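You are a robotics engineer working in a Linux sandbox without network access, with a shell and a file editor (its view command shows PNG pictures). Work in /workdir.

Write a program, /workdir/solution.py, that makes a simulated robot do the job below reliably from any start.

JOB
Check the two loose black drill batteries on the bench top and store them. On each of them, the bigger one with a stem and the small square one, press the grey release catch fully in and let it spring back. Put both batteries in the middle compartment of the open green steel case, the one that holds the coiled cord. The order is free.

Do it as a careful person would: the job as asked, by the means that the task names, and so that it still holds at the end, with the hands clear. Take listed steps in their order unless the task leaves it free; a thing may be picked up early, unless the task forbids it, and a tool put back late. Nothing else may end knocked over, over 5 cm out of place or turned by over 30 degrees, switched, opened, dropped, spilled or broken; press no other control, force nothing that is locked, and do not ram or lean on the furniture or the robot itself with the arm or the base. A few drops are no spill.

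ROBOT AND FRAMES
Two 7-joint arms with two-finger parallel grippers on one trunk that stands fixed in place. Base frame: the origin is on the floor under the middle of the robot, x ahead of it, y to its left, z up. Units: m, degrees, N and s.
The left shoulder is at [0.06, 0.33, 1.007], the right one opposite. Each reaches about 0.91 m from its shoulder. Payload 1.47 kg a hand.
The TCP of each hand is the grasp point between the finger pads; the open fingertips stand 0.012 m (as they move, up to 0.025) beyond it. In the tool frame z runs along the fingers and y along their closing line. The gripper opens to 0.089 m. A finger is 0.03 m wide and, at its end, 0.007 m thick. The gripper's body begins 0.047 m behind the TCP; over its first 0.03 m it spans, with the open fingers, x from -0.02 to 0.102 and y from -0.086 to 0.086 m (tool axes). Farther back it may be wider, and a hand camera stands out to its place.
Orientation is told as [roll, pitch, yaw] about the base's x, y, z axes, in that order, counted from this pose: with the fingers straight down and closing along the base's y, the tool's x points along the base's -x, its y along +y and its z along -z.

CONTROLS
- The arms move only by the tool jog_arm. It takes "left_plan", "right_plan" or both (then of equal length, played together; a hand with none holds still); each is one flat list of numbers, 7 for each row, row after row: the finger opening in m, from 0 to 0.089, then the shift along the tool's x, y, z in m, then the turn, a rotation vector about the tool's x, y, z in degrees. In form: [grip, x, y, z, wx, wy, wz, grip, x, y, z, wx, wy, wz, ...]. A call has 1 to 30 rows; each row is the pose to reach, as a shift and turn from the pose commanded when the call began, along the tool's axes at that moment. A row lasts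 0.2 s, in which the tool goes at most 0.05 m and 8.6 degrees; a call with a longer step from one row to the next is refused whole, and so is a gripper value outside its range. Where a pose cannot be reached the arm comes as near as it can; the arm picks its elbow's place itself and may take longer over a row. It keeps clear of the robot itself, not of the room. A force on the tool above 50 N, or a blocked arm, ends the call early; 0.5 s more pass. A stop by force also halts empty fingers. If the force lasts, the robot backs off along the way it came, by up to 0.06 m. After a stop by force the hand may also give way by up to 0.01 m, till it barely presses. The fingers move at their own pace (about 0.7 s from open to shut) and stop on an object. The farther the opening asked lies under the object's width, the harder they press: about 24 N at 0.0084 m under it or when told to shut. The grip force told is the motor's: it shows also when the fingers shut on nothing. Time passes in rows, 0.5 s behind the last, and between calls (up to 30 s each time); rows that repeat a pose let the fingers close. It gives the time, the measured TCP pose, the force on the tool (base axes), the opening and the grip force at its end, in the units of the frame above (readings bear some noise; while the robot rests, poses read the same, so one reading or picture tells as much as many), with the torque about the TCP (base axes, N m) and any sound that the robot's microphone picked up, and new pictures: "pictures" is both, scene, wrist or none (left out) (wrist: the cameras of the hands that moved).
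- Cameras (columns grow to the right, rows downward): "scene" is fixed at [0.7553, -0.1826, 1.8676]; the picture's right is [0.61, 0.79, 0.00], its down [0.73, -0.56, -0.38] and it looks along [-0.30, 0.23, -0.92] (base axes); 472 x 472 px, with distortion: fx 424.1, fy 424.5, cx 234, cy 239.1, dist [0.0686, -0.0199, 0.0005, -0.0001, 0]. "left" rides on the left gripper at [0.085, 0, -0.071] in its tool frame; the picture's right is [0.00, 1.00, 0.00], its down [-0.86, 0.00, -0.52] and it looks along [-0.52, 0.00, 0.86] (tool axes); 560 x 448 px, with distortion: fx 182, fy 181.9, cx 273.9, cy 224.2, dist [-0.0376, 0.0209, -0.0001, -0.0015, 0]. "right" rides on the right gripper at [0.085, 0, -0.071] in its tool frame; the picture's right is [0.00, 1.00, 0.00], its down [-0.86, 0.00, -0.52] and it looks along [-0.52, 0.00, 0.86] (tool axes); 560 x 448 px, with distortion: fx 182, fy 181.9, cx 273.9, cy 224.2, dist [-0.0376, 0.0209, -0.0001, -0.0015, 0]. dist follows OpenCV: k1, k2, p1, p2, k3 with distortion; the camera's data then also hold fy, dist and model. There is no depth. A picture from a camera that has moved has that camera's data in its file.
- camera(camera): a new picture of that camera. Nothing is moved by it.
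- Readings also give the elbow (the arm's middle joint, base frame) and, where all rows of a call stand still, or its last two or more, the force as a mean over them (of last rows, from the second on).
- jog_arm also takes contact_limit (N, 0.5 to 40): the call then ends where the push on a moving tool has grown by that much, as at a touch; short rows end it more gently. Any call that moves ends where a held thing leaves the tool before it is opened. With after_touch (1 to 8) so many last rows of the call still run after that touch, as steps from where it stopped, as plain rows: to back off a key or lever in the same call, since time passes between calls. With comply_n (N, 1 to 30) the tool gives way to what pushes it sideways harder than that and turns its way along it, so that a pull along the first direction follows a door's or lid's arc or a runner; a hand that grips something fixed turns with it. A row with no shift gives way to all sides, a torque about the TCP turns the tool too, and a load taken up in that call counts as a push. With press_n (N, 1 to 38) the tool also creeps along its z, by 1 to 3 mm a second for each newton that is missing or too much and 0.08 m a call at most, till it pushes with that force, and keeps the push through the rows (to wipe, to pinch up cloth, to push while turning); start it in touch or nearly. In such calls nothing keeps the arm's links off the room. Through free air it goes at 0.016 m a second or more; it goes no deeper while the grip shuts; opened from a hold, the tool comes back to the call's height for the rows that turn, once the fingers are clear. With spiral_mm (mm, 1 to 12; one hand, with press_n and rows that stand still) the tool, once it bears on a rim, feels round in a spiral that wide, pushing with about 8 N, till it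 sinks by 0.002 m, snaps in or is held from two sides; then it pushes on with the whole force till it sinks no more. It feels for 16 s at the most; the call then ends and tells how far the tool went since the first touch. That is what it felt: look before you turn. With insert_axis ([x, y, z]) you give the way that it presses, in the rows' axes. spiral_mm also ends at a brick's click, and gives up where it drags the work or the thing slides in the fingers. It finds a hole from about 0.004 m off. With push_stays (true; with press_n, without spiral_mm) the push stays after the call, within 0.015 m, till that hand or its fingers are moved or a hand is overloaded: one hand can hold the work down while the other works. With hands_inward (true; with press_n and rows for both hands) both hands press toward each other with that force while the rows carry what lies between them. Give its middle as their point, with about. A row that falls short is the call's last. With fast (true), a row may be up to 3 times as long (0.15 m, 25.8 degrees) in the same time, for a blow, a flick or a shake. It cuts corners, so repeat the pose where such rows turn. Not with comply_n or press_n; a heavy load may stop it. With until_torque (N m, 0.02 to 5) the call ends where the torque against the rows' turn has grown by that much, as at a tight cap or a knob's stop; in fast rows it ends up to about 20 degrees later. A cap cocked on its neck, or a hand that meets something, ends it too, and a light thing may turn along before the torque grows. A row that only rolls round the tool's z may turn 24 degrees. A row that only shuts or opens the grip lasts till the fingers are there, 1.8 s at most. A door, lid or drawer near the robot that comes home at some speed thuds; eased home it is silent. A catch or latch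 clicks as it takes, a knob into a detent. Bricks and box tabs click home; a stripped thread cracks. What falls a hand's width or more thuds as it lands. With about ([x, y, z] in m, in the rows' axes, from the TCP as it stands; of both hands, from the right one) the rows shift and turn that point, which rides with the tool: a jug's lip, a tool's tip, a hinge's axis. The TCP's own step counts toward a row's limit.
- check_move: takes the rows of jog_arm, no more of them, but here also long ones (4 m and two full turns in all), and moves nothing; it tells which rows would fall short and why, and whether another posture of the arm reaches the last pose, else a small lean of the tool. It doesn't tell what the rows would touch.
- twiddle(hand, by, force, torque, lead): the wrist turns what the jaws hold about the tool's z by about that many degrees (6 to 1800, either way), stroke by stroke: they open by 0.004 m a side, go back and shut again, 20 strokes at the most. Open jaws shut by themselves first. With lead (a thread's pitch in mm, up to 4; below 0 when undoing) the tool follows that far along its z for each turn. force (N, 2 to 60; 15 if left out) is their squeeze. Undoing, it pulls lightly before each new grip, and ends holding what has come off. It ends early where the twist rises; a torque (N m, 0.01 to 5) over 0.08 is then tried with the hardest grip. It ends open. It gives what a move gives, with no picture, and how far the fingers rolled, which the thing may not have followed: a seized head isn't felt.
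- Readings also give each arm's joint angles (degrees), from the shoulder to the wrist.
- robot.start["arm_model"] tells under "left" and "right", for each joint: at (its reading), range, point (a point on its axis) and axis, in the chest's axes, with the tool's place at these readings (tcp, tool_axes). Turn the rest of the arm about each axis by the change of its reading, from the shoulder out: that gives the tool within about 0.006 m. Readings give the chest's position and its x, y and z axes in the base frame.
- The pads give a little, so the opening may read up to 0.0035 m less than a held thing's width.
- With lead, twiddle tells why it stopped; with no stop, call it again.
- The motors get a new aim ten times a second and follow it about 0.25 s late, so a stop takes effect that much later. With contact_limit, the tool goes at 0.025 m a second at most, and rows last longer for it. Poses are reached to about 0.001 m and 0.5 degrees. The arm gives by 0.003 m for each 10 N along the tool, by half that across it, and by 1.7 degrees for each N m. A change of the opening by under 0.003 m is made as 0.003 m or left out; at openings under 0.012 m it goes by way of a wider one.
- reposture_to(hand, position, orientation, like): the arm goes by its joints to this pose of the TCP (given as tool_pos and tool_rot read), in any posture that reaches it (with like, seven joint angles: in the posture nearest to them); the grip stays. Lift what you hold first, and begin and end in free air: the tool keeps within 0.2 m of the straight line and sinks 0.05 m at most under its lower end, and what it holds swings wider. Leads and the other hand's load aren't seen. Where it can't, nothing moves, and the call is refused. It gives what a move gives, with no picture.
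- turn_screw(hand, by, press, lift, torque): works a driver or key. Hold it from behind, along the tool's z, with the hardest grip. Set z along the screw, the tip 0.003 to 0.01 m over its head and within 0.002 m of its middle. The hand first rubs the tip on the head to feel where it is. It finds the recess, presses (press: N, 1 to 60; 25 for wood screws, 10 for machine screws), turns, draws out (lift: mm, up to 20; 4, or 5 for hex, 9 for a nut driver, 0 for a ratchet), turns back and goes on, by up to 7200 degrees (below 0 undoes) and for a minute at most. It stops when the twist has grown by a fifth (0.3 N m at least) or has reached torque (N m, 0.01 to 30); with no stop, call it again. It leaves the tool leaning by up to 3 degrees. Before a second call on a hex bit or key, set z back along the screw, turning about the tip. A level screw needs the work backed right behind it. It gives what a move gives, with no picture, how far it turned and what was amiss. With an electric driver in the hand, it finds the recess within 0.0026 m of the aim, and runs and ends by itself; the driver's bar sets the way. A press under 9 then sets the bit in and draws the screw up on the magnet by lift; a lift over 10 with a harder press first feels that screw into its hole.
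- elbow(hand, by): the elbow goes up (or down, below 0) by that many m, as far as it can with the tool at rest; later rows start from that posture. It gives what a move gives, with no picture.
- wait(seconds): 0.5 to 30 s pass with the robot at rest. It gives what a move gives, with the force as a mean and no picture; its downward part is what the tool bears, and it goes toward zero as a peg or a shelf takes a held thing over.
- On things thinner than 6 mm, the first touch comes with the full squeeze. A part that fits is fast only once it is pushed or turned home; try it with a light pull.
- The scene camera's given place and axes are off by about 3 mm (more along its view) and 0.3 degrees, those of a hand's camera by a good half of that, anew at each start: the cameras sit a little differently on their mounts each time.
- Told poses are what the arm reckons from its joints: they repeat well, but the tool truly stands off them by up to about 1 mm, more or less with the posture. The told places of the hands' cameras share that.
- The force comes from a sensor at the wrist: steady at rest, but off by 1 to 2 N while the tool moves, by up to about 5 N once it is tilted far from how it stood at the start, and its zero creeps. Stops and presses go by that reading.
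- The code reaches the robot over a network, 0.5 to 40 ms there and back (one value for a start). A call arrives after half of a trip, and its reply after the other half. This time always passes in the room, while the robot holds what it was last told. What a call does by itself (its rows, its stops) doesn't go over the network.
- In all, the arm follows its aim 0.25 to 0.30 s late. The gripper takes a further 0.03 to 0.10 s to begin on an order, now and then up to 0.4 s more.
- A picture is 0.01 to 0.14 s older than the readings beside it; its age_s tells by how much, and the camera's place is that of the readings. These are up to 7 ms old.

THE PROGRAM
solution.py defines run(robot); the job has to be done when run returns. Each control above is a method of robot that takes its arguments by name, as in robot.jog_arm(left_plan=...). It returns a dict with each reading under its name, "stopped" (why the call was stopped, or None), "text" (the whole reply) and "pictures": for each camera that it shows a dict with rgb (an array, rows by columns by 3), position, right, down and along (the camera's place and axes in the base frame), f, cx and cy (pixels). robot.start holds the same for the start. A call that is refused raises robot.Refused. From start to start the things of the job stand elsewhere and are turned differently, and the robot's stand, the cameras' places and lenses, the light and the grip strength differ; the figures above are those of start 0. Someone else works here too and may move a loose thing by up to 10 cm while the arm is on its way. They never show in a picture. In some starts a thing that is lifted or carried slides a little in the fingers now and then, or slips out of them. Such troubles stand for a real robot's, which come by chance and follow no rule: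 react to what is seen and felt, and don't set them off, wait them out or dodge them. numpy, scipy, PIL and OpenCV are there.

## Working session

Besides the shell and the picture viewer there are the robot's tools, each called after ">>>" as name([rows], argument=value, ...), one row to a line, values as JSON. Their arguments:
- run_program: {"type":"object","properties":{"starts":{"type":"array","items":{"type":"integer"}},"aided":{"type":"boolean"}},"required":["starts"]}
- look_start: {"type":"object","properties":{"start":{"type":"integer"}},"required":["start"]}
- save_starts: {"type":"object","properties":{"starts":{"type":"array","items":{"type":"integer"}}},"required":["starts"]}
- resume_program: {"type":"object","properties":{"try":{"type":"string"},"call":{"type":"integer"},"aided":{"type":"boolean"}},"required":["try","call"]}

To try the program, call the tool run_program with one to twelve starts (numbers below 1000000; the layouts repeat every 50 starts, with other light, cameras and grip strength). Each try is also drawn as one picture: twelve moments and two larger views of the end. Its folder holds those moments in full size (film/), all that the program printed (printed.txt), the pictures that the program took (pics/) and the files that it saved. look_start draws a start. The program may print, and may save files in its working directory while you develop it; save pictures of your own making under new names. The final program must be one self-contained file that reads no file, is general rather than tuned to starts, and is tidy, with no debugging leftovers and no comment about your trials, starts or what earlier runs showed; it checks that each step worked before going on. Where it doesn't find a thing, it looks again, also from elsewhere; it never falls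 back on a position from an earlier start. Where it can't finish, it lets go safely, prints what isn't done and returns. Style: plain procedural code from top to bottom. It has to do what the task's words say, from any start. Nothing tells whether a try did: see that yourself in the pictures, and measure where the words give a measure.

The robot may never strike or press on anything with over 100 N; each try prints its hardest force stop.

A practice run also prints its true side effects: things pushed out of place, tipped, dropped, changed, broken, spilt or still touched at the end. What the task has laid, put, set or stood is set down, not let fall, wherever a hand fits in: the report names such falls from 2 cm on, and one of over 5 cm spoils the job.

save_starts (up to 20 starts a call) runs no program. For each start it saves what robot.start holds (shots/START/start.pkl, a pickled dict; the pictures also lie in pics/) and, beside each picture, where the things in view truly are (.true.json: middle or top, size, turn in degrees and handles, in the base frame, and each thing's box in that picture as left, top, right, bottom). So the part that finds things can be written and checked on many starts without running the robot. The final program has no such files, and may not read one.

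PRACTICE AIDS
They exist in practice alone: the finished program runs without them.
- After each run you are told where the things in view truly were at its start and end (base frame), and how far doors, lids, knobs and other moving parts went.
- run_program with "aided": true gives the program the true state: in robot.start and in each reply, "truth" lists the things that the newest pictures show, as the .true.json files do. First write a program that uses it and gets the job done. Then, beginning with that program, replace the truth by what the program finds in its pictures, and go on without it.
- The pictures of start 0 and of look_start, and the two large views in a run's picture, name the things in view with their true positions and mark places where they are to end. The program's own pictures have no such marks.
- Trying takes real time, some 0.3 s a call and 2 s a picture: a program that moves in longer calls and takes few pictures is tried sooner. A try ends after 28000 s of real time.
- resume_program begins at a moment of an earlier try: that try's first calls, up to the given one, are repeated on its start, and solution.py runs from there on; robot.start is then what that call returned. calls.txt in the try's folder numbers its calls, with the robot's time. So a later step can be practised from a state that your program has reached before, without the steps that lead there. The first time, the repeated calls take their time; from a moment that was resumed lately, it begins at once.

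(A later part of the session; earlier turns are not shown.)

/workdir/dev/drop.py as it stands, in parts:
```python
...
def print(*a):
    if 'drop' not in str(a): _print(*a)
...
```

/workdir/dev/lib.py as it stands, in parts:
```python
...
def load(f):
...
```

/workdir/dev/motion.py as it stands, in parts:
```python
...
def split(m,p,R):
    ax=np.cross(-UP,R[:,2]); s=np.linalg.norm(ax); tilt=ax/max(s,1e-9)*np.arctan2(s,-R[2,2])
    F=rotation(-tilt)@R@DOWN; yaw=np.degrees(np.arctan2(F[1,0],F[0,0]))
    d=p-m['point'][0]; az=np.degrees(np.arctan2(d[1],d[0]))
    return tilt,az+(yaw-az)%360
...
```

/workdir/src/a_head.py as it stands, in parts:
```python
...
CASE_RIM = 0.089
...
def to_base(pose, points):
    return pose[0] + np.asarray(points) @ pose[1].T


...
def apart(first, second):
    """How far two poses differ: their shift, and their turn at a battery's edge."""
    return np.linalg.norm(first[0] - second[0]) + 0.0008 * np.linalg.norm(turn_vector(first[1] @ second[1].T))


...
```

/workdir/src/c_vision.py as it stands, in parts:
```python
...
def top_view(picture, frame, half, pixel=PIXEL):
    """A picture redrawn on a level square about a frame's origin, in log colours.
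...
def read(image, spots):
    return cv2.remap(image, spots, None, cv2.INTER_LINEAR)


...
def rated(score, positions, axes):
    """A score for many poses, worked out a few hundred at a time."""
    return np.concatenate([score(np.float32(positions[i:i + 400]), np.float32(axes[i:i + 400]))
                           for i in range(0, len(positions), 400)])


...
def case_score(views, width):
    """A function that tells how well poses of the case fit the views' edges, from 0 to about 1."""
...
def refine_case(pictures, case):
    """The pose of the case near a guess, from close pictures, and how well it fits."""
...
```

>>> run_program(starts=[1100,2202,3303,4404,5506,6620,7721,8822,9923,10024,11125,12226])

```text
start 1100: the program ran to its end; ended at 331 s after 216 calls; force stops 0; side effects: none; picture: runs/016_start1100/film.png
truly, at the start (base frame, m): stem battery catch middle [0.73, -0.06, 0.921], turned to -0.0 degrees (shut 0.0, open 7.0); stem battery middle [0.757, -0.06, 0.886], turned -90.0 degrees; steel case middle bay top [0.617, 0.305, 0.854], turned -90.0 degrees; square battery catch middle [0.529, -0.29, 0.891], turned to -0.0 degrees (shut 0.0, open 7.0); square battery middle [0.568, -0.283, 0.873], turned 9.0 degrees; steel drill case latch middle [0.504, 0.15, 0.902], turned to 172.0 degrees (shut 0.0, open 172.0); steel case handle middle [0.479, 0.297, 0.897], turned to 28.2 degrees (shut 0.0, open 85.0)
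truly, at the end (base frame, m): stem battery catch middle [0.578, 0.258, 0.932], turned to -0.0 degrees (shut 0.0, open 7.0); stem battery middle [0.577, 0.29, 0.9], turned 3.0 degrees; steel case middle bay top [0.617, 0.305, 0.854], turned -90.0 degrees; square battery catch middle [0.661, 0.303, 0.907], turned to -0.0 degrees (shut 0.0, open 7.0); square battery middle [0.657, 0.341, 0.887], turned 90.0 degrees; steel drill case latch middle [0.504, 0.45, 0.902], turned to 172.0 degrees (shut 0.0, open 172.0); steel case handle middle [0.479, 0.297, 0.897], turned to 28.4 degrees (shut 0.0, open 85.0)
truly, parts that move: stem battery catch turns from 0 (shut) to 7 (open) degrees: -0 at the start, -0 to 7 on the way, -0 at the end; square battery catch turns from 0 (shut) to 7 (open) degrees: -0 at the start, -0 to 7 on the way, -0 at the end; steel drill case latch turns from 0 (shut) to 172 (open) degrees: 172 at the start, 172 to 172 on the way, 172 at the end; steel case handle turns from 0 (shut) to 85 (open) degrees: 28.2 at the start, 28.2 to 28.4 on the way, 28.4 at the end; steel drill case latch turns from 0 (shut) to 172 (open) degrees: 172 at the start, 172 to 172 on the way, 172 at the end; steel drill case latch turns from 0 (shut) to 172 (open) degrees: 172 at the start, 172 to 172 on the way, 172 at the end; old cordless drill chuck turns from 0 (shut) to 360 (open) degrees: 0.4 at the start, 0.4 to 0.4 on the way, 0.4 at the end; old cordless drill trigger slides from 0 (shut) to 8 (open) mm: -0 at the start, -0 to -0 on the way, -0 at the end
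Setback: the stem battery isn't where it was
Both catches are pressed and both batteries are stored.

start 2202: the program ran to its end; ended at 316 s after 201 calls; force stops 0; side effects: none; picture: runs/016_start2202/film.png
truly, at the start (base frame, m): stem battery catch middle [0.73, -0.16, 0.921], turned to -0.0 degrees (shut 0.0, open 7.0); stem battery middle [0.757, -0.16, 0.886], turned -90.0 degrees; steel case middle bay top [0.617, 0.205, 0.854], turned -90.0 degrees; square battery catch middle [0.511, -0.111, 0.891], turned to -0.0 degrees (shut 0.0, open 7.0); square battery middle [0.548, -0.123, 0.873], turned -18.0 degrees; steel drill case latch middle [0.504, 0.05, 0.902], turned to 172.0 degrees (shut 0.0, open 172.0); steel case handle middle [0.479, 0.197, 0.897], turned to 28.2 degrees (shut 0.0, open 85.0); steel drill case latch middle [0.504, 0.35, 0.902], turned to 172.0 degrees (shut 0.0, open 172.0); box charger cord middle [0.615, 0.225, 0.871]; steel drill case middle [0.656, 0.2, 0.896], turned -90.0 degrees; box charger plug middle [0.696, 0.155, 0.871], turned -174.0 degrees; old cordless drill trigger middle [0.713, 0.104, 0.883], slid to -0.0 (shut 0.0, open 0.008); box charger middle [0.638, 0.342, 0.903], turned -90.0 degrees; old cordless drill middle [0.706, 0.105, 0.883], turned 90.0 degrees
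truly, at the end (base frame, m): stem battery catch middle [0.584, 0.161, 0.932], turned to -0.0 degrees (shut 0.0, open 7.0); stem battery middle [0.583, 0.193, 0.901], turned 1.0 degrees; steel case middle bay top [0.617, 0.205, 0.854], turned -90.0 degrees; square battery catch middle [0.662, 0.206, 0.907], turned to -0.0 degrees (shut 0.0, open 7.0); square battery middle [0.661, 0.244, 0.887], turned 90.0 degrees; steel drill case latch middle [0.504, 0.35, 0.902], turned to 172.0 degrees (shut 0.0, open 172.0)
truly, parts that move: stem battery catch turns from 0 (shut) to 7 (open) degrees: -0 at the start, -0 to 7 on the way, -0 at the end; square battery catch turns from 0 (shut) to 7 (open) degrees: -0 at the start, -0 to 7 on the way, -0 at the end; steel drill case latch turns from 0 (shut) to 172 (open) degrees: 172 at the start, 172 to 172 on the way, 172 at the end; steel case handle turns from 0 (shut) to 85 (open) degrees: 28.2 at the start, 28.2 to 28.5 on the way, 28.5 at the end; steel drill case latch turns from 0 (shut) to 172 (open) degrees: 172 at the start, 172 to 172 on the way, 172 at the end; old cordless drill trigger slides from 0 (shut) to 8 (open) mm: -0 at the start, -0 to -0 on the way, -0 at the end; steel drill case latch turns from 0 (shut) to 172 (open) degrees: 172 at the start, 172 to 172 on the way, 172 at the end; old cordless drill chuck turns from 0 (shut) to 360 (open) degrees: 0.4 at the start, 0.4 to 0.4 on the way, 0.4 at the end
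Setback: the square battery isn't where it was
Setback: stopped in row 10 (left hand): the held thing left the tool; the c
Both catches are pressed and both batteries are stored.

start 3303: the program ran to its end; ended at 196 s after 131 calls; force stops 0; side effects: none; picture: runs/016_start3303/film.png
truly, at the start (base frame, m): stem battery catch middle [0.58, -0.26, 0.921], turned to -0.0 degrees (shut 0.0, open 7.0); stem battery middle [0.607, -0.26, 0.886], turned -90.0 degrees; steel case middle bay top [0.467, 0.105, 0.854], turned -90.0 degrees; square battery catch middle [0.498, -0.214, 0.891], turned to -0.0 degrees (shut 0.0, open 7.0); square battery middle [0.489, -0.176, 0.873], turned 103.0 degrees; steel case handle middle [0.329, 0.097, 0.897], turned to 28.2 degrees (shut 0.0, open 85.0); steel drill case latch middle [0.354, -0.05, 0.902], turned to 172.0 degrees (shut 0.0, open 172.0); box charger cord middle [0.465, 0.125, 0.871]; steel drill case middle [0.506, 0.1, 0.896], turned -90.0 degrees; steel drill case latch middle [0.354, 0.25, 0.902], turned to 172.0 degrees (shut 0.0, open 172.0); box charger plug middle [0.546, 0.055, 0.871], turned -174.0 degrees; box charger middle [0.488, 0.242, 0.903], turned -90.0 degrees; old cordless drill trigger middle [0.563, 0.004, 0.883], slid to -0.0 (shut 0.0, open 0.008); old cordless drill middle [0.556, 0.005, 0.883], turned 90.0 degrees; old cordless drill chuck middle [0.608, 0.112, 0.882], turned to 0.4 degrees (shut 0.0, open 360.0); steel drill case lid middle [0.734, 0.1, 1.06], turned to 121.0 degrees (shut 0.0, open 121.0)
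truly, at the end (base frame, m): stem battery catch middle [0.431, 0.056, 0.932], turned to -0.0 degrees (shut 0.0, open 7.0); stem battery middle [0.431, 0.087, 0.899], turned 0.0 degrees; steel case middle bay top [0.467, 0.105, 0.854], turned -90.0 degrees; square battery catch middle [0.497, 0.182, 0.9], turned to -0.0 degrees (shut 0.0, open 7.0); square battery middle [0.497, 0.141, 0.885], turned -89.0 degrees; moulded drill case middle [0.521, 0.614, 0.877], turned -90.0 degrees; compact drill middle [0.561, 0.423, 0.905], turned 90.0 degrees; box charger middle [0.488, 0.242, 0.903], turned -90.0 degrees
truly, parts that move: stem battery catch turns from 0 (shut) to 7 (open) degrees: -0 at the start, -0 to 7 on the way, -0 at the end; square battery catch turns from 0 (shut) to 7 (open) degrees: -0 at the start, -0 to 7 on the way, -0 at the end; steel case handle turns from 0 (shut) to 85 (open) degrees: 28.2 at the start, 28.2 to 28.5 on the way, 28.5 at the end; steel drill case latch turns from 0 (shut) to 172 (open) degrees: 172 at the start, 172 to 172 on the way, 172 at the end; steel drill case latch turns from 0 (shut) to 172 (open) degrees: 172 at the start, 172 to 172 on the way, 172 at the end; old cordless drill trigger slides from 0 (shut) to 8 (open) mm: -0 at the start, -0 to -0 on the way, -0 at the end; old cordless drill chuck turns from 0 (shut) to 360 (open) degrees: 0.4 at the start, 0.4 to 0.4 on the way, 0.4 at the end; steel drill case lid turns from 0 (shut) to 121 (open) degrees: 121 at the start, 121 to 121 on the way, 121 at the end
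Both catches are pressed and both batteries are stored.

start 4404: the program ran to its end; ended at 225 s after 147 calls; force stops 0; side effects: none; picture: runs/016_start4404/film.png
truly, at the start (base frame, m): stem battery catch middle [0.68, -0.11, 0.921], turned to -0.0 degrees (shut 0.0, open 7.0); stem battery middle [0.707, -0.11, 0.886], turned -90.0 degrees; steel case middle bay top [0.567, 0.255, 0.854], turned -90.0 degrees; square battery catch middle [0.522, -0.186, 0.891], turned to -0.0 degrees (shut 0.0, open 7.0); square battery middle [0.487, -0.203, 0.873], turned -154.0 degrees; steel drill case latch middle [0.454, 0.1, 0.902], turned to 172.0 degrees (shut 0.0, open 172.0); steel case handle middle [0.429, 0.247, 0.897], turned to 28.2 degrees (shut 0.0, open 85.0)
truly, at the end (base frame, m): stem battery catch middle [0.529, 0.209, 0.932], turned to -0.0 degrees (shut 0.0, open 7.0); stem battery middle [0.528, 0.241, 0.901], turned 2.0 degrees; steel case middle bay top [0.567, 0.255, 0.854], turned -90.0 degrees; square battery catch middle [0.605, 0.257, 0.908], turned to -0.0 degrees (shut 0.0, open 7.0); square battery middle [0.603, 0.296, 0.887], turned 91.0 degrees; steel drill case latch middle [0.454, 0.4, 0.902], turned to 172.0 degrees (shut 0.0, open 172.0); steel case handle middle [0.429, 0.247, 0.897], turned to 28.5 degrees (shut 0.0, open 85.0); box charger middle [0.588, 0.392, 0.903], turned -90.0 degrees
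truly, parts that move: stem battery catch turns from 0 (shut) to 7 (open) degrees: -0 at the start, -0 to 7 on the way, -0 at the end; square battery catch turns from 0 (shut) to 7 (open) degrees: -0 at the start, -0 to 7 on the way, -0 at the end; steel drill case latch turns from 0 (shut) to 172 (open) degrees: 172 at the start, 172 to 172 on the way, 172 at the end; steel case handle turns from 0 (shut) to 85 (open) degrees: 28.2 at the start, 28.2 to 28.5 on the way, 28.5 at the end; steel drill case latch turns from 0 (shut) to 172 (open) degrees: 172 at the start, 172 to 172 on the way, 172 at the end; steel drill case latch turns from 0 (shut) to 172 (open) degrees: 172 at the start, 172 to 172 on the way, 172 at the end; old cordless drill chuck turns from 0 (shut) to 360 (open) degrees: 0.4 at the start, 0.4 to 0.4 on the way, 0.4 at the end; old cordless drill trigger slides from 0 (shut) to 8 (open) mm: -0 at the start, -0 to -0 on the way, -0 at the end
Both catches are pressed and both batteries are stored.

start 5506: the program ran to its end; ended at 363 s after 221 calls; force stops 0; side effects: none; picture: runs/016_start5506/film.png
truly, at the start (base frame, m): stem battery catch middle [0.73, -0.06, 0.921], turned to -0.0 degrees (shut 0.0, open 7.0); stem battery middle [0.757, -0.06, 0.886], turned -90.0 degrees; steel case middle bay top [0.617, 0.305, 0.854], turned -90.0 degrees; square battery catch middle [0.684, -0.233, 0.891], turned to -0.0 degrees (shut 0.0, open 7.0); square battery middle [0.69, -0.194, 0.873], turned 81.0 degrees; steel drill case latch middle [0.504, 0.15, 0.902], turned to 172.0 degrees (shut 0.0, open 172.0); steel case handle middle [0.479, 0.297, 0.897], turned to 28.2 degrees (shut 0.0, open 85.0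)
truly, at the end (base frame, m): stem battery catch middle [0.58, 0.258, 0.932], turned to -0.0 degrees (shut 0.0, open 7.0); stem battery middle [0.58, 0.289, 0.9], turned 0.0 degrees; steel case middle bay top [0.617, 0.305, 0.854], turned -90.0 degrees; square battery catch middle [0.645, 0.306, 0.907], turned to -0.0 degrees (shut 0.0, open 7.0); square battery middle [0.644, 0.343, 0.885], turned 91.0 degrees; steel drill case latch middle [0.504, 0.45, 0.902], turned to 172.0 degrees (shut 0.0, open 172.0); steel case handle middle [0.479, 0.297, 0.897], turned to 28.5 degrees (shut 0.0, open 85.0)
truly, parts that move: stem battery catch turns from 0 (shut) to 7 (open) degrees: -0 at the start, -0 to 7 on the way, -0 at the end; square battery catch turns from 0 (shut) to 7 (open) degrees: -0 at the start, -0 to 7 on the way, -0 at the end; steel drill case latch turns from 0 (shut) to 172 (open) degrees: 172 at the start, 172 to 172 on the way, 172 at the end; steel case handle turns from 0 (shut) to 85 (open) degrees: 28.2 at the start, 28.2 to 28.5 on the way, 28.5 at the end; steel drill case latch turns from 0 (shut) to 172 (open) degrees: 172 at the start, 172 to 172 on the way, 172 at the end; steel drill case latch turns from 0 (shut) to 172 (open) degrees: 172 at the start, 172 to 172 on the way, 172 at the end; old cordless drill chuck turns from 0 (shut) to 360 (open) degrees: 0.4 at the start, 0.4 to 0.4 on the way, 0.4 at the end; old cordless drill trigger slides from 0 (shut) to 8 (open) mm: -0 at the start, -0 to -0 on the way, -0 at the end
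Both catches are pressed and both batteries are stored.

start 6620: the program ran to its end; ended at 292 s after 183 calls; force stops 0; side effects: none; picture: runs/016_start6620/film.png
truly, at the start (base frame, m): stem battery catch middle [0.73, -0.16, 0.921], turned to -0.0 degrees (shut 0.0, open 7.0); stem battery middle [0.757, -0.16, 0.886], turned -90.0 degrees; steel case middle bay top [0.617, 0.205, 0.854], turned -90.0 degrees; square battery catch middle [0.66, -0.115, 0.891], turned to -0.0 degrees (shut 0.0, open 7.0); square battery middle [0.621, -0.112, 0.873], turned 175.0 degrees; steel case handle middle [0.479, 0.197, 0.897], turned to 28.2 degrees (shut 0.0, open 85.0); steel drill case latch middle [0.504, 0.05, 0.902], turned to 172.0 degrees (shut 0.0, open 172.0); steel drill case latch middle [0.504, 0.35, 0.902], turned to 172.0 degrees (shut 0.0, open 172.0); box charger cord middle [0.615, 0.225, 0.871]; steel drill case middle [0.656, 0.2, 0.896], turned -90.0 degrees; box charger middle [0.638, 0.342, 0.903], turned -90.0 degrees
truly, at the end (base frame, m): stem battery catch middle [0.587, 0.165, 0.932], turned to -0.0 degrees (shut 0.0, open 7.0); stem battery middle [0.586, 0.198, 0.902], turned 2.0 degrees; square battery catch middle [0.673, 0.277, 0.903], turned to -0.0 degrees (shut 0.0, open 7.0); square battery middle [0.672, 0.237, 0.886], turned -90.0 degrees; steel drill case latch middle [0.504, 0.35, 0.902], turned to 172.0 degrees (shut 0.0, open 172.0)
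truly, parts that move: stem battery catch turns from 0 (shut) to 7 (open) degrees: -0 at the start, -0 to 7 on the way, -0 at the end; square battery catch turns from 0 (shut) to 7 (open) degrees: -0 at the start, -0 to 7 on the way, -0 at the end; steel case handle turns from 0 (shut) to 85 (open) degrees: 28.2 at the start, 28.2 to 28.5 on the way, 28.5 at the end; steel drill case latch turns from 0 (shut) to 172 (open) degrees: 172 at the start, 172 to 172 on the way, 172 at the end; steel drill case latch turns from 0 (shut) to 172 (open) degrees: 172 at the start, 172 to 172 on the way, 172 at the end; steel drill case latch turns from 0 (shut) to 172 (open) degrees: 172 at the start, 172 to 172 on the way, 172 at the end; old cordless drill chuck turns from 0 (shut) to 360 (open) degrees: 0.4 at the start, 0.4 to 0.4 on the way, 0.4 at the end; old cordless drill trigger slides from 0 (shut) to 8 (open) mm: -0 at the start, -0 to -0 on the way, -0 at the end
Setback: the fingertips missed the stem battery's catch
Both catches are pressed and both batteries are stored.

start 7721: the program ran to its end; ended at 347 s after 229 calls; force stops 0; side effects: none; picture: runs/016_start7721/film.png
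truly, at the start (base frame, m): stem battery catch middle [0.73, -0.16, 0.921], turned to -0.0 degrees (shut 0.0, open 7.0); stem battery middle [0.757, -0.16, 0.886], turned -90.0 degrees; steel case middle bay top [0.617, 0.205, 0.854], turned -90.0 degrees; square battery catch middle [0.544, -0.083, 0.891], turned to -0.0 degrees (shut 0.0, open 7.0); square battery middle [0.557, -0.12, 0.873], turned -70.0 degrees; steel drill case latch middle [0.504, 0.05, 0.902], turned to 172.0 degrees (shut 0.0, open 172.0); steel case handle middle [0.479, 0.197, 0.897], turned to 28.2 degrees (shut 0.0, open 85.0); steel drill case latch middle [0.504, 0.35, 0.902], turned to 172.0 degrees (shut 0.0, open 172.0); box charger cord middle [0.615, 0.225, 0.871]; steel drill case middle [0.656, 0.2, 0.896], turned -90.0 degrees; box charger plug middle [0.696, 0.155, 0.871], turned -174.0 degrees; old cordless drill trigger middle [0.713, 0.104, 0.883], slid to -0.0 (shut 0.0, open 0.008); old cordless drill middle [0.706, 0.105, 0.883], turned 90.0 degrees; box charger middle [0.638, 0.342, 0.903], turned -90.0 degrees
truly, at the end (base frame, m): stem battery catch middle [0.583, 0.167, 0.932], turned to -0.0 degrees (shut 0.0, open 7.0); stem battery middle [0.582, 0.2, 0.903], turned 2.0 degrees; square battery catch middle [0.671, 0.2, 0.906], turned to -0.0 degrees (shut 0.0, open 7.0); square battery middle [0.67, 0.238, 0.886], turned 91.0 degrees; steel drill case latch middle [0.504, 0.35, 0.902], turned to 172.0 degrees (shut 0.0, open 172.0)
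truly, parts that move: stem battery catch turns from 0 (shut) to 7 (open) degrees: -0 at the start, -0 to 7 on the way, -0 at the end; square battery catch turns from 0 (shut) to 7 (open) degrees: -0 at the start, -0 to 7 on the way, -0 at the end; steel drill case latch turns from 0 (shut) to 172 (open) degrees: 172 at the start, 172 to 172 on the way, 172 at the end; steel case handle turns from 0 (shut) to 85 (open) degrees: 28.2 at the start, 28.2 to 28.5 on the way, 28.5 at the end; steel drill case latch turns from 0 (shut) to 172 (open) degrees: 172 at the start, 172 to 172 on the way, 172 at the end; old cordless drill trigger slides from 0 (shut) to 8 (open) mm: -0 at the start, -0 to -0 on the way, -0 at the end; steel drill case latch turns from 0 (shut) to 172 (open) degrees: 172 at the start, 172 to 172 on the way, 172 at the end; old cordless drill chuck turns from 0 (shut) to 360 (open) degrees: 0.4 at the start, 0.4 to 0.4 on the way, 0.4 at the end
Setback: the square battery's catch didn't spring back
Setback: the fingertips missed the stem battery's catch
Both catches are pressed and both batteries are stored.

start 8822: the program ran to its end; ended at 193 s after 130 calls; force stops 0; side effects: none; picture: runs/016_start8822/film.png
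truly, at the start (base frame, m): stem battery catch middle [0.58, -0.16, 0.921], turned to -0.0 degrees (shut 0.0, open 7.0); stem battery middle [0.607, -0.16, 0.886], turned -90.0 degrees; steel case middle bay top [0.467, 0.205, 0.854], turned -90.0 degrees; square battery catch middle [0.425, -0.255, 0.891], turned to -0.0 degrees (shut 0.0, open 7.0); square battery middle [0.463, -0.267, 0.873], turned -17.0 degrees; steel drill case latch middle [0.354, 0.05, 0.902], turned to 172.0 degrees (shut 0.0, open 172.0); steel case handle middle [0.329, 0.197, 0.897], turned to 28.2 degrees (shut 0.0, open 85.0); old cordless drill trigger middle [0.563, 0.104, 0.883], slid to -0.0 (shut 0.0, open 0.008); old cordless drill middle [0.556, 0.105, 0.883], turned 90.0 degrees
truly, at the end (base frame, m): stem battery catch middle [0.434, 0.159, 0.932], turned to -0.0 degrees (shut 0.0, open 7.0); stem battery middle [0.434, 0.19, 0.9], turned 0.0 degrees; steel case middle bay top [0.467, 0.205, 0.854], turned -90.0 degrees; square battery catch middle [0.499, 0.203, 0.907], turned to -0.0 degrees (shut 0.0, open 7.0); square battery middle [0.499, 0.24, 0.885], turned 90.0 degrees; steel drill case latch middle [0.354, 0.35, 0.902], turned to 172.0 degrees (shut 0.0, open 172.0); box charger middle [0.488, 0.342, 0.903], turned -90.0 degrees; compact drill middle [0.561, 0.523, 0.905], turned 90.0 degrees; moulded drill case middle [0.521, 0.714, 0.877], turned -90.0 degrees; steel case handle middle [0.329, 0.197, 0.897], turned to 28.6 degrees (shut 0.0, open 85.0)
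truly, parts that move: stem battery catch turns from 0 (shut) to 7 (open) degrees: -0 at the start, -0 to 7 on the way, -0 at the end; square battery catch turns from 0 (shut) to 7 (open) degrees: -0 at the start, -0 to 7 on the way, -0 at the end; steel drill case latch turns from 0 (shut) to 172 (open) degrees: 172 at the start, 172 to 172 on the way, 172 at the end; steel case handle turns from 0 (shut) to 85 (open) degrees: 28.2 at the start, 28.2 to 28.6 on the way, 28.6 at the end; old cordless drill trigger slides from 0 (shut) to 8 (open) mm: -0 at the start, -0 to -0 on the way, -0 at the end; compact drill trigger slides from 0 (shut) to 8 (open) mm: -0 at the start, -0 to -0 on the way, -0 at the end; steel drill case latch turns from 0 (shut) to 172 (open) degrees: 172 at the start, 172 to 172 on the way, 172 at the end; steel drill case lid turns from 0 (shut) to 121 (open) degrees: 121 at the start, 121 to 121 on the way, 121 at the end
Both catches are pressed and both batteries are stored.

start 9923: the program ran to its end; ended at 215 s after 140 calls; force stops 0; side effects: none; picture: runs/016_start9923/film.png
truly, at the start (base frame, m): stem battery catch middle [0.73, -0.16, 0.921], turned to -0.0 degrees (shut 0.0, open 7.0); stem battery middle [0.757, -0.16, 0.886], turned -90.0 degrees; steel case middle bay top [0.617, 0.205, 0.854], turned -90.0 degrees; square battery catch middle [0.576, -0.245, 0.891], turned to -0.0 degrees (shut 0.0, open 7.0); square battery middle [0.586, -0.207, 0.873], turned 76.0 degrees; steel drill case latch middle [0.504, 0.05, 0.902], turned to 172.0 degrees (shut 0.0, open 172.0); steel case handle middle [0.479, 0.197, 0.897], turned to 28.2 degrees (shut 0.0, open 85.0); steel drill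 case latch middle [0.504, 0.35, 0.902], turned to 172.0 degrees (shut 0.0, open 172.0); box charger cord middle [0.615, 0.225, 0.871]; steel drill case middle [0.656, 0.2, 0.896], turned -90.0 degrees; box charger plug middle [0.696, 0.155, 0.871], turned -174.0 degrees
truly, at the end (base frame, m): stem battery catch middle [0.579, 0.158, 0.932], turned to -0.0 degrees (shut 0.0, open 7.0); stem battery middle [0.578, 0.19, 0.901], turned 2.0 degrees; steel case middle bay top [0.617, 0.205, 0.854], turned -90.0 degrees; square battery catch middle [0.663, 0.205, 0.907], turned to -0.0 degrees (shut 0.0, open 7.0); square battery middle [0.66, 0.244, 0.886], turned 90.0 degrees; steel drill case latch middle [0.504, 0.35, 0.902], turned to 172.0 degrees (shut 0.0, open 172.0)
truly, parts that move: stem battery catch turns from 0 (shut) to 7 (open) degrees: -0 at the start, -0 to 7 on the way, -0 at the end; square battery catch turns from 0 (shut) to 7 (open) degrees: -0 at the start, -0 to 7 on the way, -0 at the end; steel drill case latch turns from 0 (shut) to 172 (open) degrees: 172 at the start, 172 to 172 on the way, 172 at the end; steel case handle turns from 0 (shut) to 85 (open) degrees: 28.2 at the start, 28.2 to 28.5 on the way, 28.5 at the end; steel drill case latch turns from 0 (shut) to 172 (open) degrees: 172 at the start, 172 to 172 on the way, 172 at the end; steel drill case latch turns from 0 (shut) to 172 (open) degrees: 172 at the start, 172 to 172 on the way, 172 at the end; old cordless drill chuck turns from 0 (shut) to 360 (open) degrees: 0.4 at the start, 0.4 to 0.4 on the way, 0.4 at the end; old cordless drill trigger slides from 0 (shut) to 8 (open) mm: -0 at the start, -0 to -0 on the way, -0 at the end
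Both catches are pressed and both batteries are stored.

start 10024: the program ran to its end; ended at 386 s after 253 calls; force stops 0; side effects: none; picture: runs/016_start10024/film.png
truly, at the start (base frame, m): stem battery catch middle [0.68, -0.11, 0.921], turned to -0.0 degrees (shut 0.0, open 7.0); stem battery middle [0.707, -0.11, 0.886], turned -90.0 degrees; steel case middle bay top [0.567, 0.255, 0.854], turned -90.0 degrees; square battery catch middle [0.537, -0.214, 0.891], turned to -0.0 degrees (shut 0.0, open 7.0); square battery middle [0.538, -0.253, 0.873], turned -89.0 degrees; steel drill case latch middle [0.454, 0.1, 0.902], turned to 172.0 degrees (shut 0.0, open 172.0); steel case handle middle [0.429, 0.247, 0.897], turned to 28.2 degrees (shut 0.0, open 85.0); box charger cord middle [0.565, 0.275, 0.871]; steel drill case latch middle [0.454, 0.4, 0.902], turned to 172.0 degrees (shut 0.0, open 172.0); steel drill case middle [0.606, 0.25, 0.896], turned -90.0 degrees; box charger plug middle [0.645, 0.205, 0.871], turned -174.0 degrees; old cordless drill trigger middle [0.663, 0.154, 0.883], slid to -0.0 (shut 0.0, open 0.008); old cordless drill middle [0.656, 0.155, 0.883], turned 90.0 degrees; box charger middle [0.587, 0.392, 0.903], turned -90.0 degrees
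truly, at the end (base frame, m): stem battery catch middle [0.53, 0.205, 0.932], turned to -0.0 degrees (shut 0.0, open 7.0); stem battery middle [0.528, 0.236, 0.9], turned 5.0 degrees; steel case middle bay top [0.567, 0.255, 0.854], turned -90.0 degrees; square battery catch middle [0.596, 0.257, 0.907], turned to -0.0 degrees (shut 0.0, open 7.0); square battery middle [0.596, 0.296, 0.887], turned 90.0 degrees; steel drill case latch middle [0.454, 0.4, 0.902], turned to 172.0 degrees (shut 0.0, open 172.0); steel case handle middle [0.429, 0.247, 0.897], turned to 28.5 degrees (shut 0.0, open 85.0); box charger middle [0.587, 0.392, 0.903], turned -90.0 degrees
truly, parts that move: stem battery catch turns from 0 (shut) to 7 (open) degrees: -0 at the start, -0 to 7 on the way, -0 at the end; square battery catch turns from 0 (shut) to 7 (open) degrees: -0 at the start, -0 to 7 on the way, -0 at the end; steel drill case latch turns from 0 (shut) to 172 (open) degrees: 172 at the start, 172 to 172 on the way, 172 at the end; steel case handle turns from 0 (shut) to 85 (open) degrees: 28.2 at the start, 28.2 to 28.5 on the way, 28.5 at the end; steel drill case latch turns from 0 (shut) to 172 (open) degrees: 172 at the start, 172 to 172 on the way, 172 at the end; old cordless drill trigger slides from 0 (shut) to 8 (open) mm: -0 at the start, -0 to -0 on the way, -0 at the end; steel drill case latch turns from 0 (shut) to 172 (open) degrees: 172 at the start, 172 to 172 on the way, 172 at the end; old cordless drill chuck turns from 0 (shut) to 360 (open) degrees: 0.4 at the start, 0.4 to 0.4 on the way, 0.4 at the end
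Setback: the square battery isn't where it was
Setback: stopped in row 7 (right hand): the held thing left the tool; the c
Setback: stopped in row 9 (left hand): the held thing left the tool; the co
Both catches are pressed and both batteries are stored.

start 11125: the program ran to its end; ended at 279 s after 173 calls; force stops 0; side effects: none; picture: runs/016_start11125/film.png
truly, at the start (base frame, m): stem battery catch middle [0.68, -0.11, 0.921], turned to -0.0 degrees (shut 0.0, open 7.0); stem battery middle [0.707, -0.11, 0.886], turned -90.0 degrees; steel case middle bay top [0.567, 0.255, 0.854], turned -90.0 degrees; square battery catch middle [0.569, -0.206, 0.891], turned to -0.0 degrees (shut 0.0, open 7.0); square battery middle [0.546, -0.237, 0.873], turned -127.0 degrees; steel drill case latch middle [0.454, 0.1, 0.902], turned to 172.0 degrees (shut 0.0, open 172.0); steel case handle middle [0.429, 0.247, 0.897], turned to 28.2 degrees (shut 0.0, open 85.0); box charger cord middle [0.565, 0.275, 0.871]; steel drill case latch middle [0.454, 0.4, 0.902], turned to 172.0 degrees (shut 0.0, open 172.0)
truly, at the end (base frame, m): stem battery catch middle [0.533, 0.209, 0.932], turned to -0.0 degrees (shut 0.0, open 7.0); stem battery middle [0.532, 0.241, 0.901], turned 2.0 degrees; steel case middle bay top [0.567, 0.255, 0.854], turned -90.0 degrees; square battery catch middle [0.615, 0.252, 0.907], turned to -0.0 degrees (shut 0.0, open 7.0); square battery middle [0.614, 0.29, 0.887], turned 91.0 degrees; steel drill case latch middle [0.454, 0.4, 0.902], turned to 172.0 degrees (shut 0.0, open 172.0); steel case handle middle [0.429, 0.247, 0.897], turned to 28.4 degrees (shut 0.0, open 85.0); box charger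 middle [0.588, 0.392, 0.903], turned -90.0 degrees
truly, parts that move: stem battery catch turns from 0 (shut) to 7 (open) degrees: -0 at the start, -0 to 7 on the way, -0 at the end; square battery catch turns from 0 (shut) to 7 (open) degrees: -0 at the start, -0 to 7 on the way, -0 at the end; steel drill case latch turns from 0 (shut) to 172 (open) degrees: 172 at the start, 172 to 172 on the way, 172 at the end; steel case handle turns from 0 (shut) to 85 (open) degrees: 28.2 at the start, 28.2 to 28.4 on the way, 28.4 at the end; steel drill case latch turns from 0 (shut) to 172 (open) degrees: 172 at the start, 172 to 172 on the way, 172 at the end; steel drill case latch turns from 0 (shut) to 172 (open) degrees: 172 at the start, 172 to 172 on the way, 172 at the end; old cordless drill chuck turns from 0 (shut) to 360 (open) degrees: 0.4 at the start, 0.4 to 0.4 on the way, 0.4 at the end; old cordless drill trigger slides from 0 (shut) to 8 (open) mm: -0 at the start, -0 to -0 on the way, -0 at the end
Setback: stopped in row 14 (left hand): the held thing left the tool; the c
Both catches are pressed and both batteries are stored.

start 12226: the program ran to its end; ended at 320 s after 241 calls; force stops 0; side effects: none; picture: runs/016_start12226/film.png
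truly, at the start (base frame, m): stem battery catch middle [0.63, -0.21, 0.921], turned to -0.0 degrees (shut 0.0, open 7.0); stem battery middle [0.657, -0.21, 0.886], turned -90.0 degrees; steel case middle bay top [0.517, 0.155, 0.854], turned -90.0 degrees; square battery catch middle [0.488, -0.389, 0.891], turned to -0.0 degrees (shut 0.0, open 7.0); square battery middle [0.449, -0.389, 0.873], turned 179.0 degrees; steel drill case latch middle [0.404, 0.0, 0.902], turned to 172.0 degrees (shut 0.0, open 172.0); steel case handle middle [0.379, 0.147, 0.897], turned to 28.2 degrees (shut 0.0, open 85.0); box charger cord middle [0.515, 0.175, 0.871]; box charger plug middle [0.596, 0.105, 0.871], turned -174.0 degrees; old cordless drill trigger middle [0.613, 0.054, 0.883], slid to -0.0 (shut 0.0, open 0.008); steel drill case latch middle [0.404, 0.3, 0.902], turned to 172.0 degrees (shut 0.0, open 172.0); steel drill case middle [0.556, 0.15, 0.896], turned -90.0 degrees; old cordless drill middle [0.606, 0.055, 0.883], turned 90.0 degrees; box charger middle [0.538, 0.292, 0.903], turned -90.0 degrees; old cordless drill chuck middle [0.658, 0.162, 0.882], turned to 0.4 degrees (shut 0.0, open 360.0); steel drill case lid middle [0.784, 0.15, 1.06], turned to 121.0 degrees (shut 0.0, open 121.0)
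truly, at the end (base frame, m): stem battery catch middle [0.479, 0.109, 0.932], turned to -0.0 degrees (shut 0.0, open 7.0); stem battery middle [0.476, 0.142, 0.901], turned 4.0 degrees; steel case middle bay top [0.517, 0.155, 0.854], turned -90.0 degrees; square battery catch middle [0.554, 0.233, 0.905], turned to -0.0 degrees (shut 0.0, open 7.0); square battery middle [0.553, 0.193, 0.887], turned -90.0 degrees; steel drill case latch middle [0.404, 0.3, 0.902], turned to 172.0 degrees (shut 0.0, open 172.0); box charger middle [0.538, 0.292, 0.903], turned -90.0 degrees; moulded drill case middle [0.571, 0.664, 0.877], turned -90.0 degrees; compact drill trigger middle [0.627, 0.472, 0.905], slid to -0.0 (shut 0.0, open 0.008)
truly, parts that move: stem battery catch turns from 0 (shut) to 7 (open) degrees: -0 at the start, -0 to 7 on the way, -0 at the end; square battery catch turns from 0 (shut) to 7 (open) degrees: -0 at the start, -0 to 7 on the way, -0 at the end; steel drill case latch turns from 0 (shut) to 172 (open) degrees: 172 at the start, 172 to 172 on the way, 172 at the end; steel case handle turns from 0 (shut) to 85 (open) degrees: 28.2 at the start, 28.2 to 28.5 on the way, 28.5 at the end; old cordless drill trigger slides from 0 (shut) to 8 (open) mm: -0 at the start, -0 to -0 on the way, -0 at the end; steel drill case latch turns from 0 (shut) to 172 (open) degrees: 172 at the start, 172 to 172 on the way, 172 at the end; old cordless drill chuck turns from 0 (shut) to 360 (open) degrees: 0.4 at the start, 0.4 to 0.4 on the way, 0.4 at the end; steel drill case lid turns from 0 (shut) to 121 (open) degrees: 121 at the start, 121 to 121 on the way, 121 at the end
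Setback: the case wasn't found
Setback: the square battery isn't where it was
Both catches are pressed and both batteries are stored.
```

```bash
cd /workdir && grep "_case  \|_case RAISED\|PRINT" runs/016_start12226/log.txt | cut -c1-110 | head -24; echo; grep -h refine_case runs/01[1256]*/log.txt | sed 's/.*\]\], //;s/).*//' | sort -n | awk '{a[NR]=$1} END{print NR; for(i=1;i<=24;i++) printf "%s ",a[i]; print a[int(NR/2)]}'; grep "set_grip\|move\|PRINT\|STOCK" runs/016_start7721/log.txt | cut -c1-150 | sed -n 1,24p;  grep "move\|PRINT\|STOCK" runs/016_start6620/log.txt | cut -c1-150 | sed -n '1p;5,9p'
```

```text
9.0 search_case  -> ([[0.5194, 0.1585, 0.854] yaw 0.0 up [0.0, 0.0, 1.0]], 1.1291)  (0.6s)
16.6 refine_case  -> ([[0.5141, 0.1575, 0.854] yaw 0.9 up [0.0, 0.0, 1.0]], 0.6432)  (0.2s)
23.5 refine_case  -> ([[0.5173, 0.1583, 0.854] yaw -0.4 up [0.0, 0.0, 1.0]], 0.6300)  (0.2s)
30.9 refine_case  -> ([[0.514, 0.1575, 0.854] yaw 0.9 up [0.0, 0.0, 1.0]], 0.6343)  (0.2s)
37.9 refine_case  -> ([[0.5138, 0.1568, 0.854] yaw 0.9 up [0.0, 0.0, 1.0]], 0.6280)  (0.2s)
155.2 refine_case  -> ([[0.5166, 0.1582, 0.854] yaw -0.1 up [0.0, 0.0, 1.0]], 0.6709)  (0.3s)
163.1 refine_case  -> ([[0.5139, 0.1576, 0.854] yaw 0.9 up [0.0, 0.0, 1.0]], 0.6634)  (0.2s)
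170.4 refine_case  -> ([[0.5171, 0.1583, 0.854] yaw -0.3 up [0.0, 0.0, 1.0]], 0.6657)  (0.2s)
177.4 refine_case  -> ([[0.5139, 0.1579, 0.854] yaw 0.9 up [0.0, 0.0, 1.0]], 0.6624)  (0.2s)
184.5 refine_case  -> ([[0.5172, 0.1582, 0.854] yaw -0.3 up [0.0, 0.0, 1.0]], 0.6515)  (0.2s)
193.0 refine_case  -> ([[0.5141, 0.1576, 0.854] yaw 0.9 up [0.0, 0.0, 1.0]], 0.6576)  (0.2s)
PRINT Setback: the case wasn't found
202.3 refine_case  -> ([[0.5169, 0.1583, 0.854] yaw -0.2 up [0.0, 0.0, 1.0]], 0.6691)  (0.2s)
210.1 refine_case  -> ([[0.5169, 0.1582, 0.854] yaw -0.2 up [0.0, 0.0, 1.0]], 0.6780)  (0.2s)
PRINT Setback: the square battery isn't where it was
254.0 refine_case  -> ([[0.5171, 0.1587, 0.854] yaw -0.4 up [0.0, 0.0, 1.0]], 0.6594)  (0.2s)
313.1 refine_case  -> ([[0.5172, 0.1584, 0.854] yaw -0.3 up [0.0, 0.0, 1.0]], 0.6836)  (0.2s)
PRINT Both catches are pressed and both batteries are stored.

203
0.5960 0.6063 0.6097 0.6115 0.6178 0.6218 0.6227 0.6277 0.6280 0.6300 0.6343 0.6432 0.6504 0.6515 0.6576 0.6594 0.6596 0.6603 0.6622 0.6624 0.6634 0.6657 0.6678 0.6687 0.8097
STOCK {'stem': ([0.139, -0.365, 0.032], [0.0, 0.0, 1.0]), 'square': ([-0.061, -0.325, 0.019], [0.0, 0.0, 1.0])} set() {'right': np.float64(-1.1), 'lef
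57.2 move right {'touch': 3} -> False [0.5582, -0.1173, 0.9162] [0.1, 0.0, -161.0] F[-0.1, 0.0, 0.0] T[0.0, -0.01, 0.0] w0.0889 0.1 
60.1 move right {'touch': 3} -> False [0.5588, -0.118, 0.8919] [0.1, 0.0, -160.4] F[0.2, 0.2, 0.1] T[-0.02, 0.03, 0.0] w0.0889 0.1 
61.5 set_grip right  -> 0.0815 [0.5593, -0.1183, 0.8934] [0.2, 0.2, -160.4] F[1.1, -1.0, 3.0] T[0.15, 0.08, -0.05] w0.0815 24.0 
62.6 set_grip right  -> 0.0889 [0.5582, -0.1171, 0.8915] [0.2, 0.2, -160.4] F[0.0, 0.1, 0.0] T[-0.02, 0.0, -0.01] w0.0889 0.1 
64.7 set_grip right  -> 0.0823 [0.5585, -0.1188, 0.893] [0.2, 0.4, -160.3] F[0.5, 0.4, -3.6] T[0.02, 0.04, -0.02] w0.0823 1.3 
65.6 set_grip right  -> 0.0889 [0.5586, -0.1188, 0.8932] [0.2, 0.4, -160.3] F[0.0, 0.1, -0.1] T[-0.01, 0.01, -0.01] w0.0889 0.1 
PRINT Setback: the square battery's catch didn't spring back
71.3 set_grip right  -> 0.0889 [0.5581, -0.1178, 1.0247] [0.0, -0.2, -160.9] F[0.1, 0.1, 0.1] T[-0.02, 0.01, -0.01] w0.0889 0.1 
STOCK {'stem': ([0.139, -0.366, 0.032], [0.0, 0.0, 1.0]), 'square': ([-0.061, -0.326, 0.019], [0.0, 0.0, 1.0])} set() {'right': np.float64(-1.1), 'lef
115.7 move right {'touch': 3} -> False [0.5569, -0.1194, 0.9159] [0.2, 0.2, -160.7] F[0.1, 0.1, 0.2] T[0.0, 0.01, 0.0] w0.0889 0.0 
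120.2 move right {'touch': 3} -> False [0.5572, -0.119, 0.8917] [0.1, -0.1, -160.9] F[0.1, 0.0, 0.2] T[0.01, 0.04, 0.0] w0.0889 0.2 
121.8 set_grip right  -> 0.0815 [0.5578, -0.1197, 0.8933] [0.2, 0.1, -161.0] F[0.6, -1.6, 3.4] T[-0.32, 0.08, 0.03] w0.0815 23.5 
123.0 set_grip right  -> 0.0889 [0.5571, -0.1191, 0.8914] [0.0, 0.1, -160.9] F[0.0, 0.0, 0.0] T[0.0, 0.01, 0.0] w0.0889 0.1 
124.5 set_grip right  -> 0.0889 [0.5566, -0.1187, 0.8916] [0.0, 0.0, -160.9] F[0.1, 0.2, 0.3] T[-0.03, 0.02, -0.01] w0.0889 0.5 
125.5 set_grip right  -> 0.0885 [0.5566, -0.1189, 0.8917] [0.0, 0.1, -160.9] F[-0.2, 0.3, 0.2] T[-0.03, -0.02, 0.0] w0.0885 0.1 
133.2 set_grip right  -> 0.0000 [0.7258, -0.1554, 1.01] [4.8, 0.9, -89.9] F[0.1, 0.0, 0.1] T[0.01, 0.03, 0.0] w0.0 19.5 
135.9 move right {'touch': 3} -> False [0.7302, -0.1552, 0.9578] [4.7, 1.4, -89.8] F[-0.1, -0.2, 0.0] T[0.03, -0.01, 0.0] w0.0 19.2 
139.7 move right {'touch': 2} -> True [0.7301, -0.1564, 0.9451] [4.8, 1.4, -90.4] F[-0.4, 0.0, 0.8] T[0.01, -0.01, 0.0] w0.0 19.2 
PRINT Setback: the fingertips missed the stem battery's catch
146.8 set_grip right  -> 0.0889 [0.7215, -0.1575, 1.026] [6.5, 1.4, -90.2] F[0.0, 0.1, 0.1] T[-0.02, 0.01, 0.0] w0.0889 0.1 
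STOCK {'stem': ([0.162, -0.318, 0.032], [0.0, 0.0, 1.0]), 'square': ([-0.062, -0.326, 0.019], [0.0, 0.0, 1.0])} set() {'right': np.float64(-1.1), 'lef
191.8 set_grip right  -> 0.0000 [0.7336, -0.1033, 1.0097] [14.5, 4.0, -88.1] F[0.0, 0.1, 0.1] T[-0.02, 0.01, 0.01] w0.0 16.7 
194.6 move right {'touch': 3} -> False [0.749, -0.1006, 0.9593] [14.4, 4.0, -89.1] F[0.1, 0.0, 0.6] T[0.0, 0.04, 0.02] w0.0 16.3 
STOCK {'stem': ([0.138, -0.362, 0.032], [0.0, 0.0, 1.0]), 'square': ([0.003, -0.314, 0.019], [0.0, 0.0, 1.0])} set() {'right': np.float64(-0.5), 'left
90.7 move right {'touch': 2} -> False [0.7301, -0.1571, 0.9423] [4.8, 1.2, -90.0] F[-0.2, 0.2, -0.3] T[-0.04, -0.01, 0.0] w0.0 22.0 
PRINT Setback: the fingertips missed the stem battery's catch
STOCK {'stem': ([0.185, -0.313, 0.032], [0.0, 0.0, 1.0]), 'square': ([0.003, -0.315, 0.019], [0.0, 0.0, 1.0])} set() {'right': np.float64(-0.4), 'left
147.2 move right {'touch': 3} -> False [0.7727, -0.1003, 0.9599] [14.4, 4.6, -90.8] F[0.3, -0.2, -0.5] T[0.03, 0.03, 0.03] w0.0 18.7 
150.2 move right {'touch': 2} -> True [0.7726, -0.1007, 0.9516] [13.9, 5.1, -90.9] F[0.1, 0.0, 1.1] T[-0.04, -0.03, 0.04] w0.0 18.5 
```

```bash
cd /workdir && cat > dev/tcase.py <<'E'
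import sys,pickle,glob; sys.path.insert(0,'/workdir')
import numpy as np, cv2
from multiprocessing import Pool
exec(''.join(open(f'/workdir/src/{n}.py').read() for n in 'a_head b_arm c_vision d_plan e_job'.split()))
def one(d):
    cv2.setNumThreads(1)
    L=pickle.load(open(d+'/log.pkl','rb'))
    idx=[i for i,e in enumerate(L) if 'look_into_case' in e['by'] and 'survey' not in e['by']]
    out=d.split('start')[1]+':'
    for k in range(0,len(idx),4):
        pics=[L[i]['pic'] for i in idx[k:k+4]]; case=pics[0]['case']
        found,score=refine_case(pics,case)
        views=[top_view(p,(to_base(case,(0.04,0,CASE_RIM)),np.eye(3)),0.27,0.0015) for p in pics]
        f=case_score(views,0.8)
        s0=rated(f,case[0][None],case[1][None])[0]
        out+=f' {1000*apart(found,case):.0f}/{100*s0/score:.0f}'
    s=[rated(f,(found[0]+np.array(x))[None],found[1][None])[0]/score for x in ((.004,0,0),(-.004,0,0),(0,.004,0),(0,-.004,0))]
    return out+'   4mm: '+' '.join(f'{100*x:.0f}' for x in s)
with Pool(2) as P:
    for o in P.imap(one,sorted(glob.glob('runs/01[56]_start*'))): print(o,flush=True)
E
OMP_NUM_THREADS=1 python3 dev/tcase.py; for d in runs/01[1256]_*; do grep set_grip $d/log.txt | grep -A2 -m1 "w0.08[12][0-9]* [12][0-9]" | sed -n '1p;3p' | grep -o " w0.*" | tr -d '\n' | sed 's/w0.0//g'; echo -n "|"; done
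```

```text
27: 3/84 0/100 1/99 1/96 1/96   4mm: 83 64 88 75
28: 6/54 0/100 0/99 0/99   4mm: 67 63 81 76
29: 2/76 0/99 0/98 0/99 1/98   4mm: 73 59 86 72
30: 0/99 3/99 1/99 1/96 1/97 1/98   4mm: 83 81 85 82
31: 2/83 0/98 0/98 0/98 0/99 0/99 0/98   4mm: 65 62 76 73
32: 3/85 1/100 1/99 5/93 0/100 0/100   4mm: 67 81 76 93
33: 2/82 0/98 0/99 0/98   4mm: 69 63 69 73
34: 2/85 2/87 3/78 0/99 0/99   4mm: 66 60 72 75
10024: 1/95 1/93 2/91 5/94 1/98 1/98 0/99   4mm: 59 72 72 95
1100: 2/89 2/88 1/100 1/100 1/98 1/99   4mm: 82 61 89 67
11125: 3/78 0/100 1/99 1/97 1/97   4mm: 71 63 72 70
12226: 6/77 4/98 4/98 1/98 4/98 4/99 4/96 4/99 4/98 4/100 4/98 0/100 1/100 0/100   4mm: 62 77 76 88
2202: 2/80 1/97 1/98 1/98 1/98 1/97   4mm: 68 63 70 66
3303: 1/94 1/95 1/93   4mm: 63 60 79 78
4404: 4/76 0/99 3/94 1/99 1/98   4mm: 58 70 74 95
5506: 3/85 1/99 1/98 1/99 1/98 1/99   4mm: 69 57 92 75
6620: 3/77 1/96 1/95 2/96 1/96   4mm: 78 61 80 72
7721: 3/93 0/100 0/100 0/100 2/99 2/98   4mm: 65 72 79 86
8822: 2/90 2/92 2/93   4mm: 74 68 77 73
9923: 3/91 0/100 1/99 1/99   4mm: 66 64 91 74
 815 27.9  853 4.0 | 816 27.5  853 3.6 | 816 27.8  871 0.1 | 816 28.0  868 0.0 | 818 27.8  868 0.1 | 815 27.6  82 8.1 | 823 27.8  85 5.7 | 816 27.9  816 11.6 | 82 28.2  848 5.5 | 818 25.6  845 6.0 | 815 27.6  815 12.2 | 816 27.7  816 11.3 | 816 27.8  816 11.4 | 815 27.7  815 12.0 | 821 21.3  853 4.6 | 82 27.4  864 0.1 | 818 28.4  818 10.6 | 816 28.0  816 24.6 | 816 27.6  816 14.4 | 821 20.7  853 4.9 | 821 28.0  866 0.0 | 815 27.8  815 24.6 | 815 28.3  841 5.0 | 821 27.3  865 0.0 | 815 27.3  815 13.5 | 824 27.0  848 5.4 | 815 28.0  815 16.1 | 817 24.6  839 5.7 | 82 26.9  82 12.3 | 816 27.8  84 6.1 | 82 27.6  864 0.5 | 825 27.5  851 5.5 | 816 27.5  844 6.5 | 815 24.0  823 1.3 | 816 22.6  845 5.5 | 819 27.5  816 10.1 |
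```

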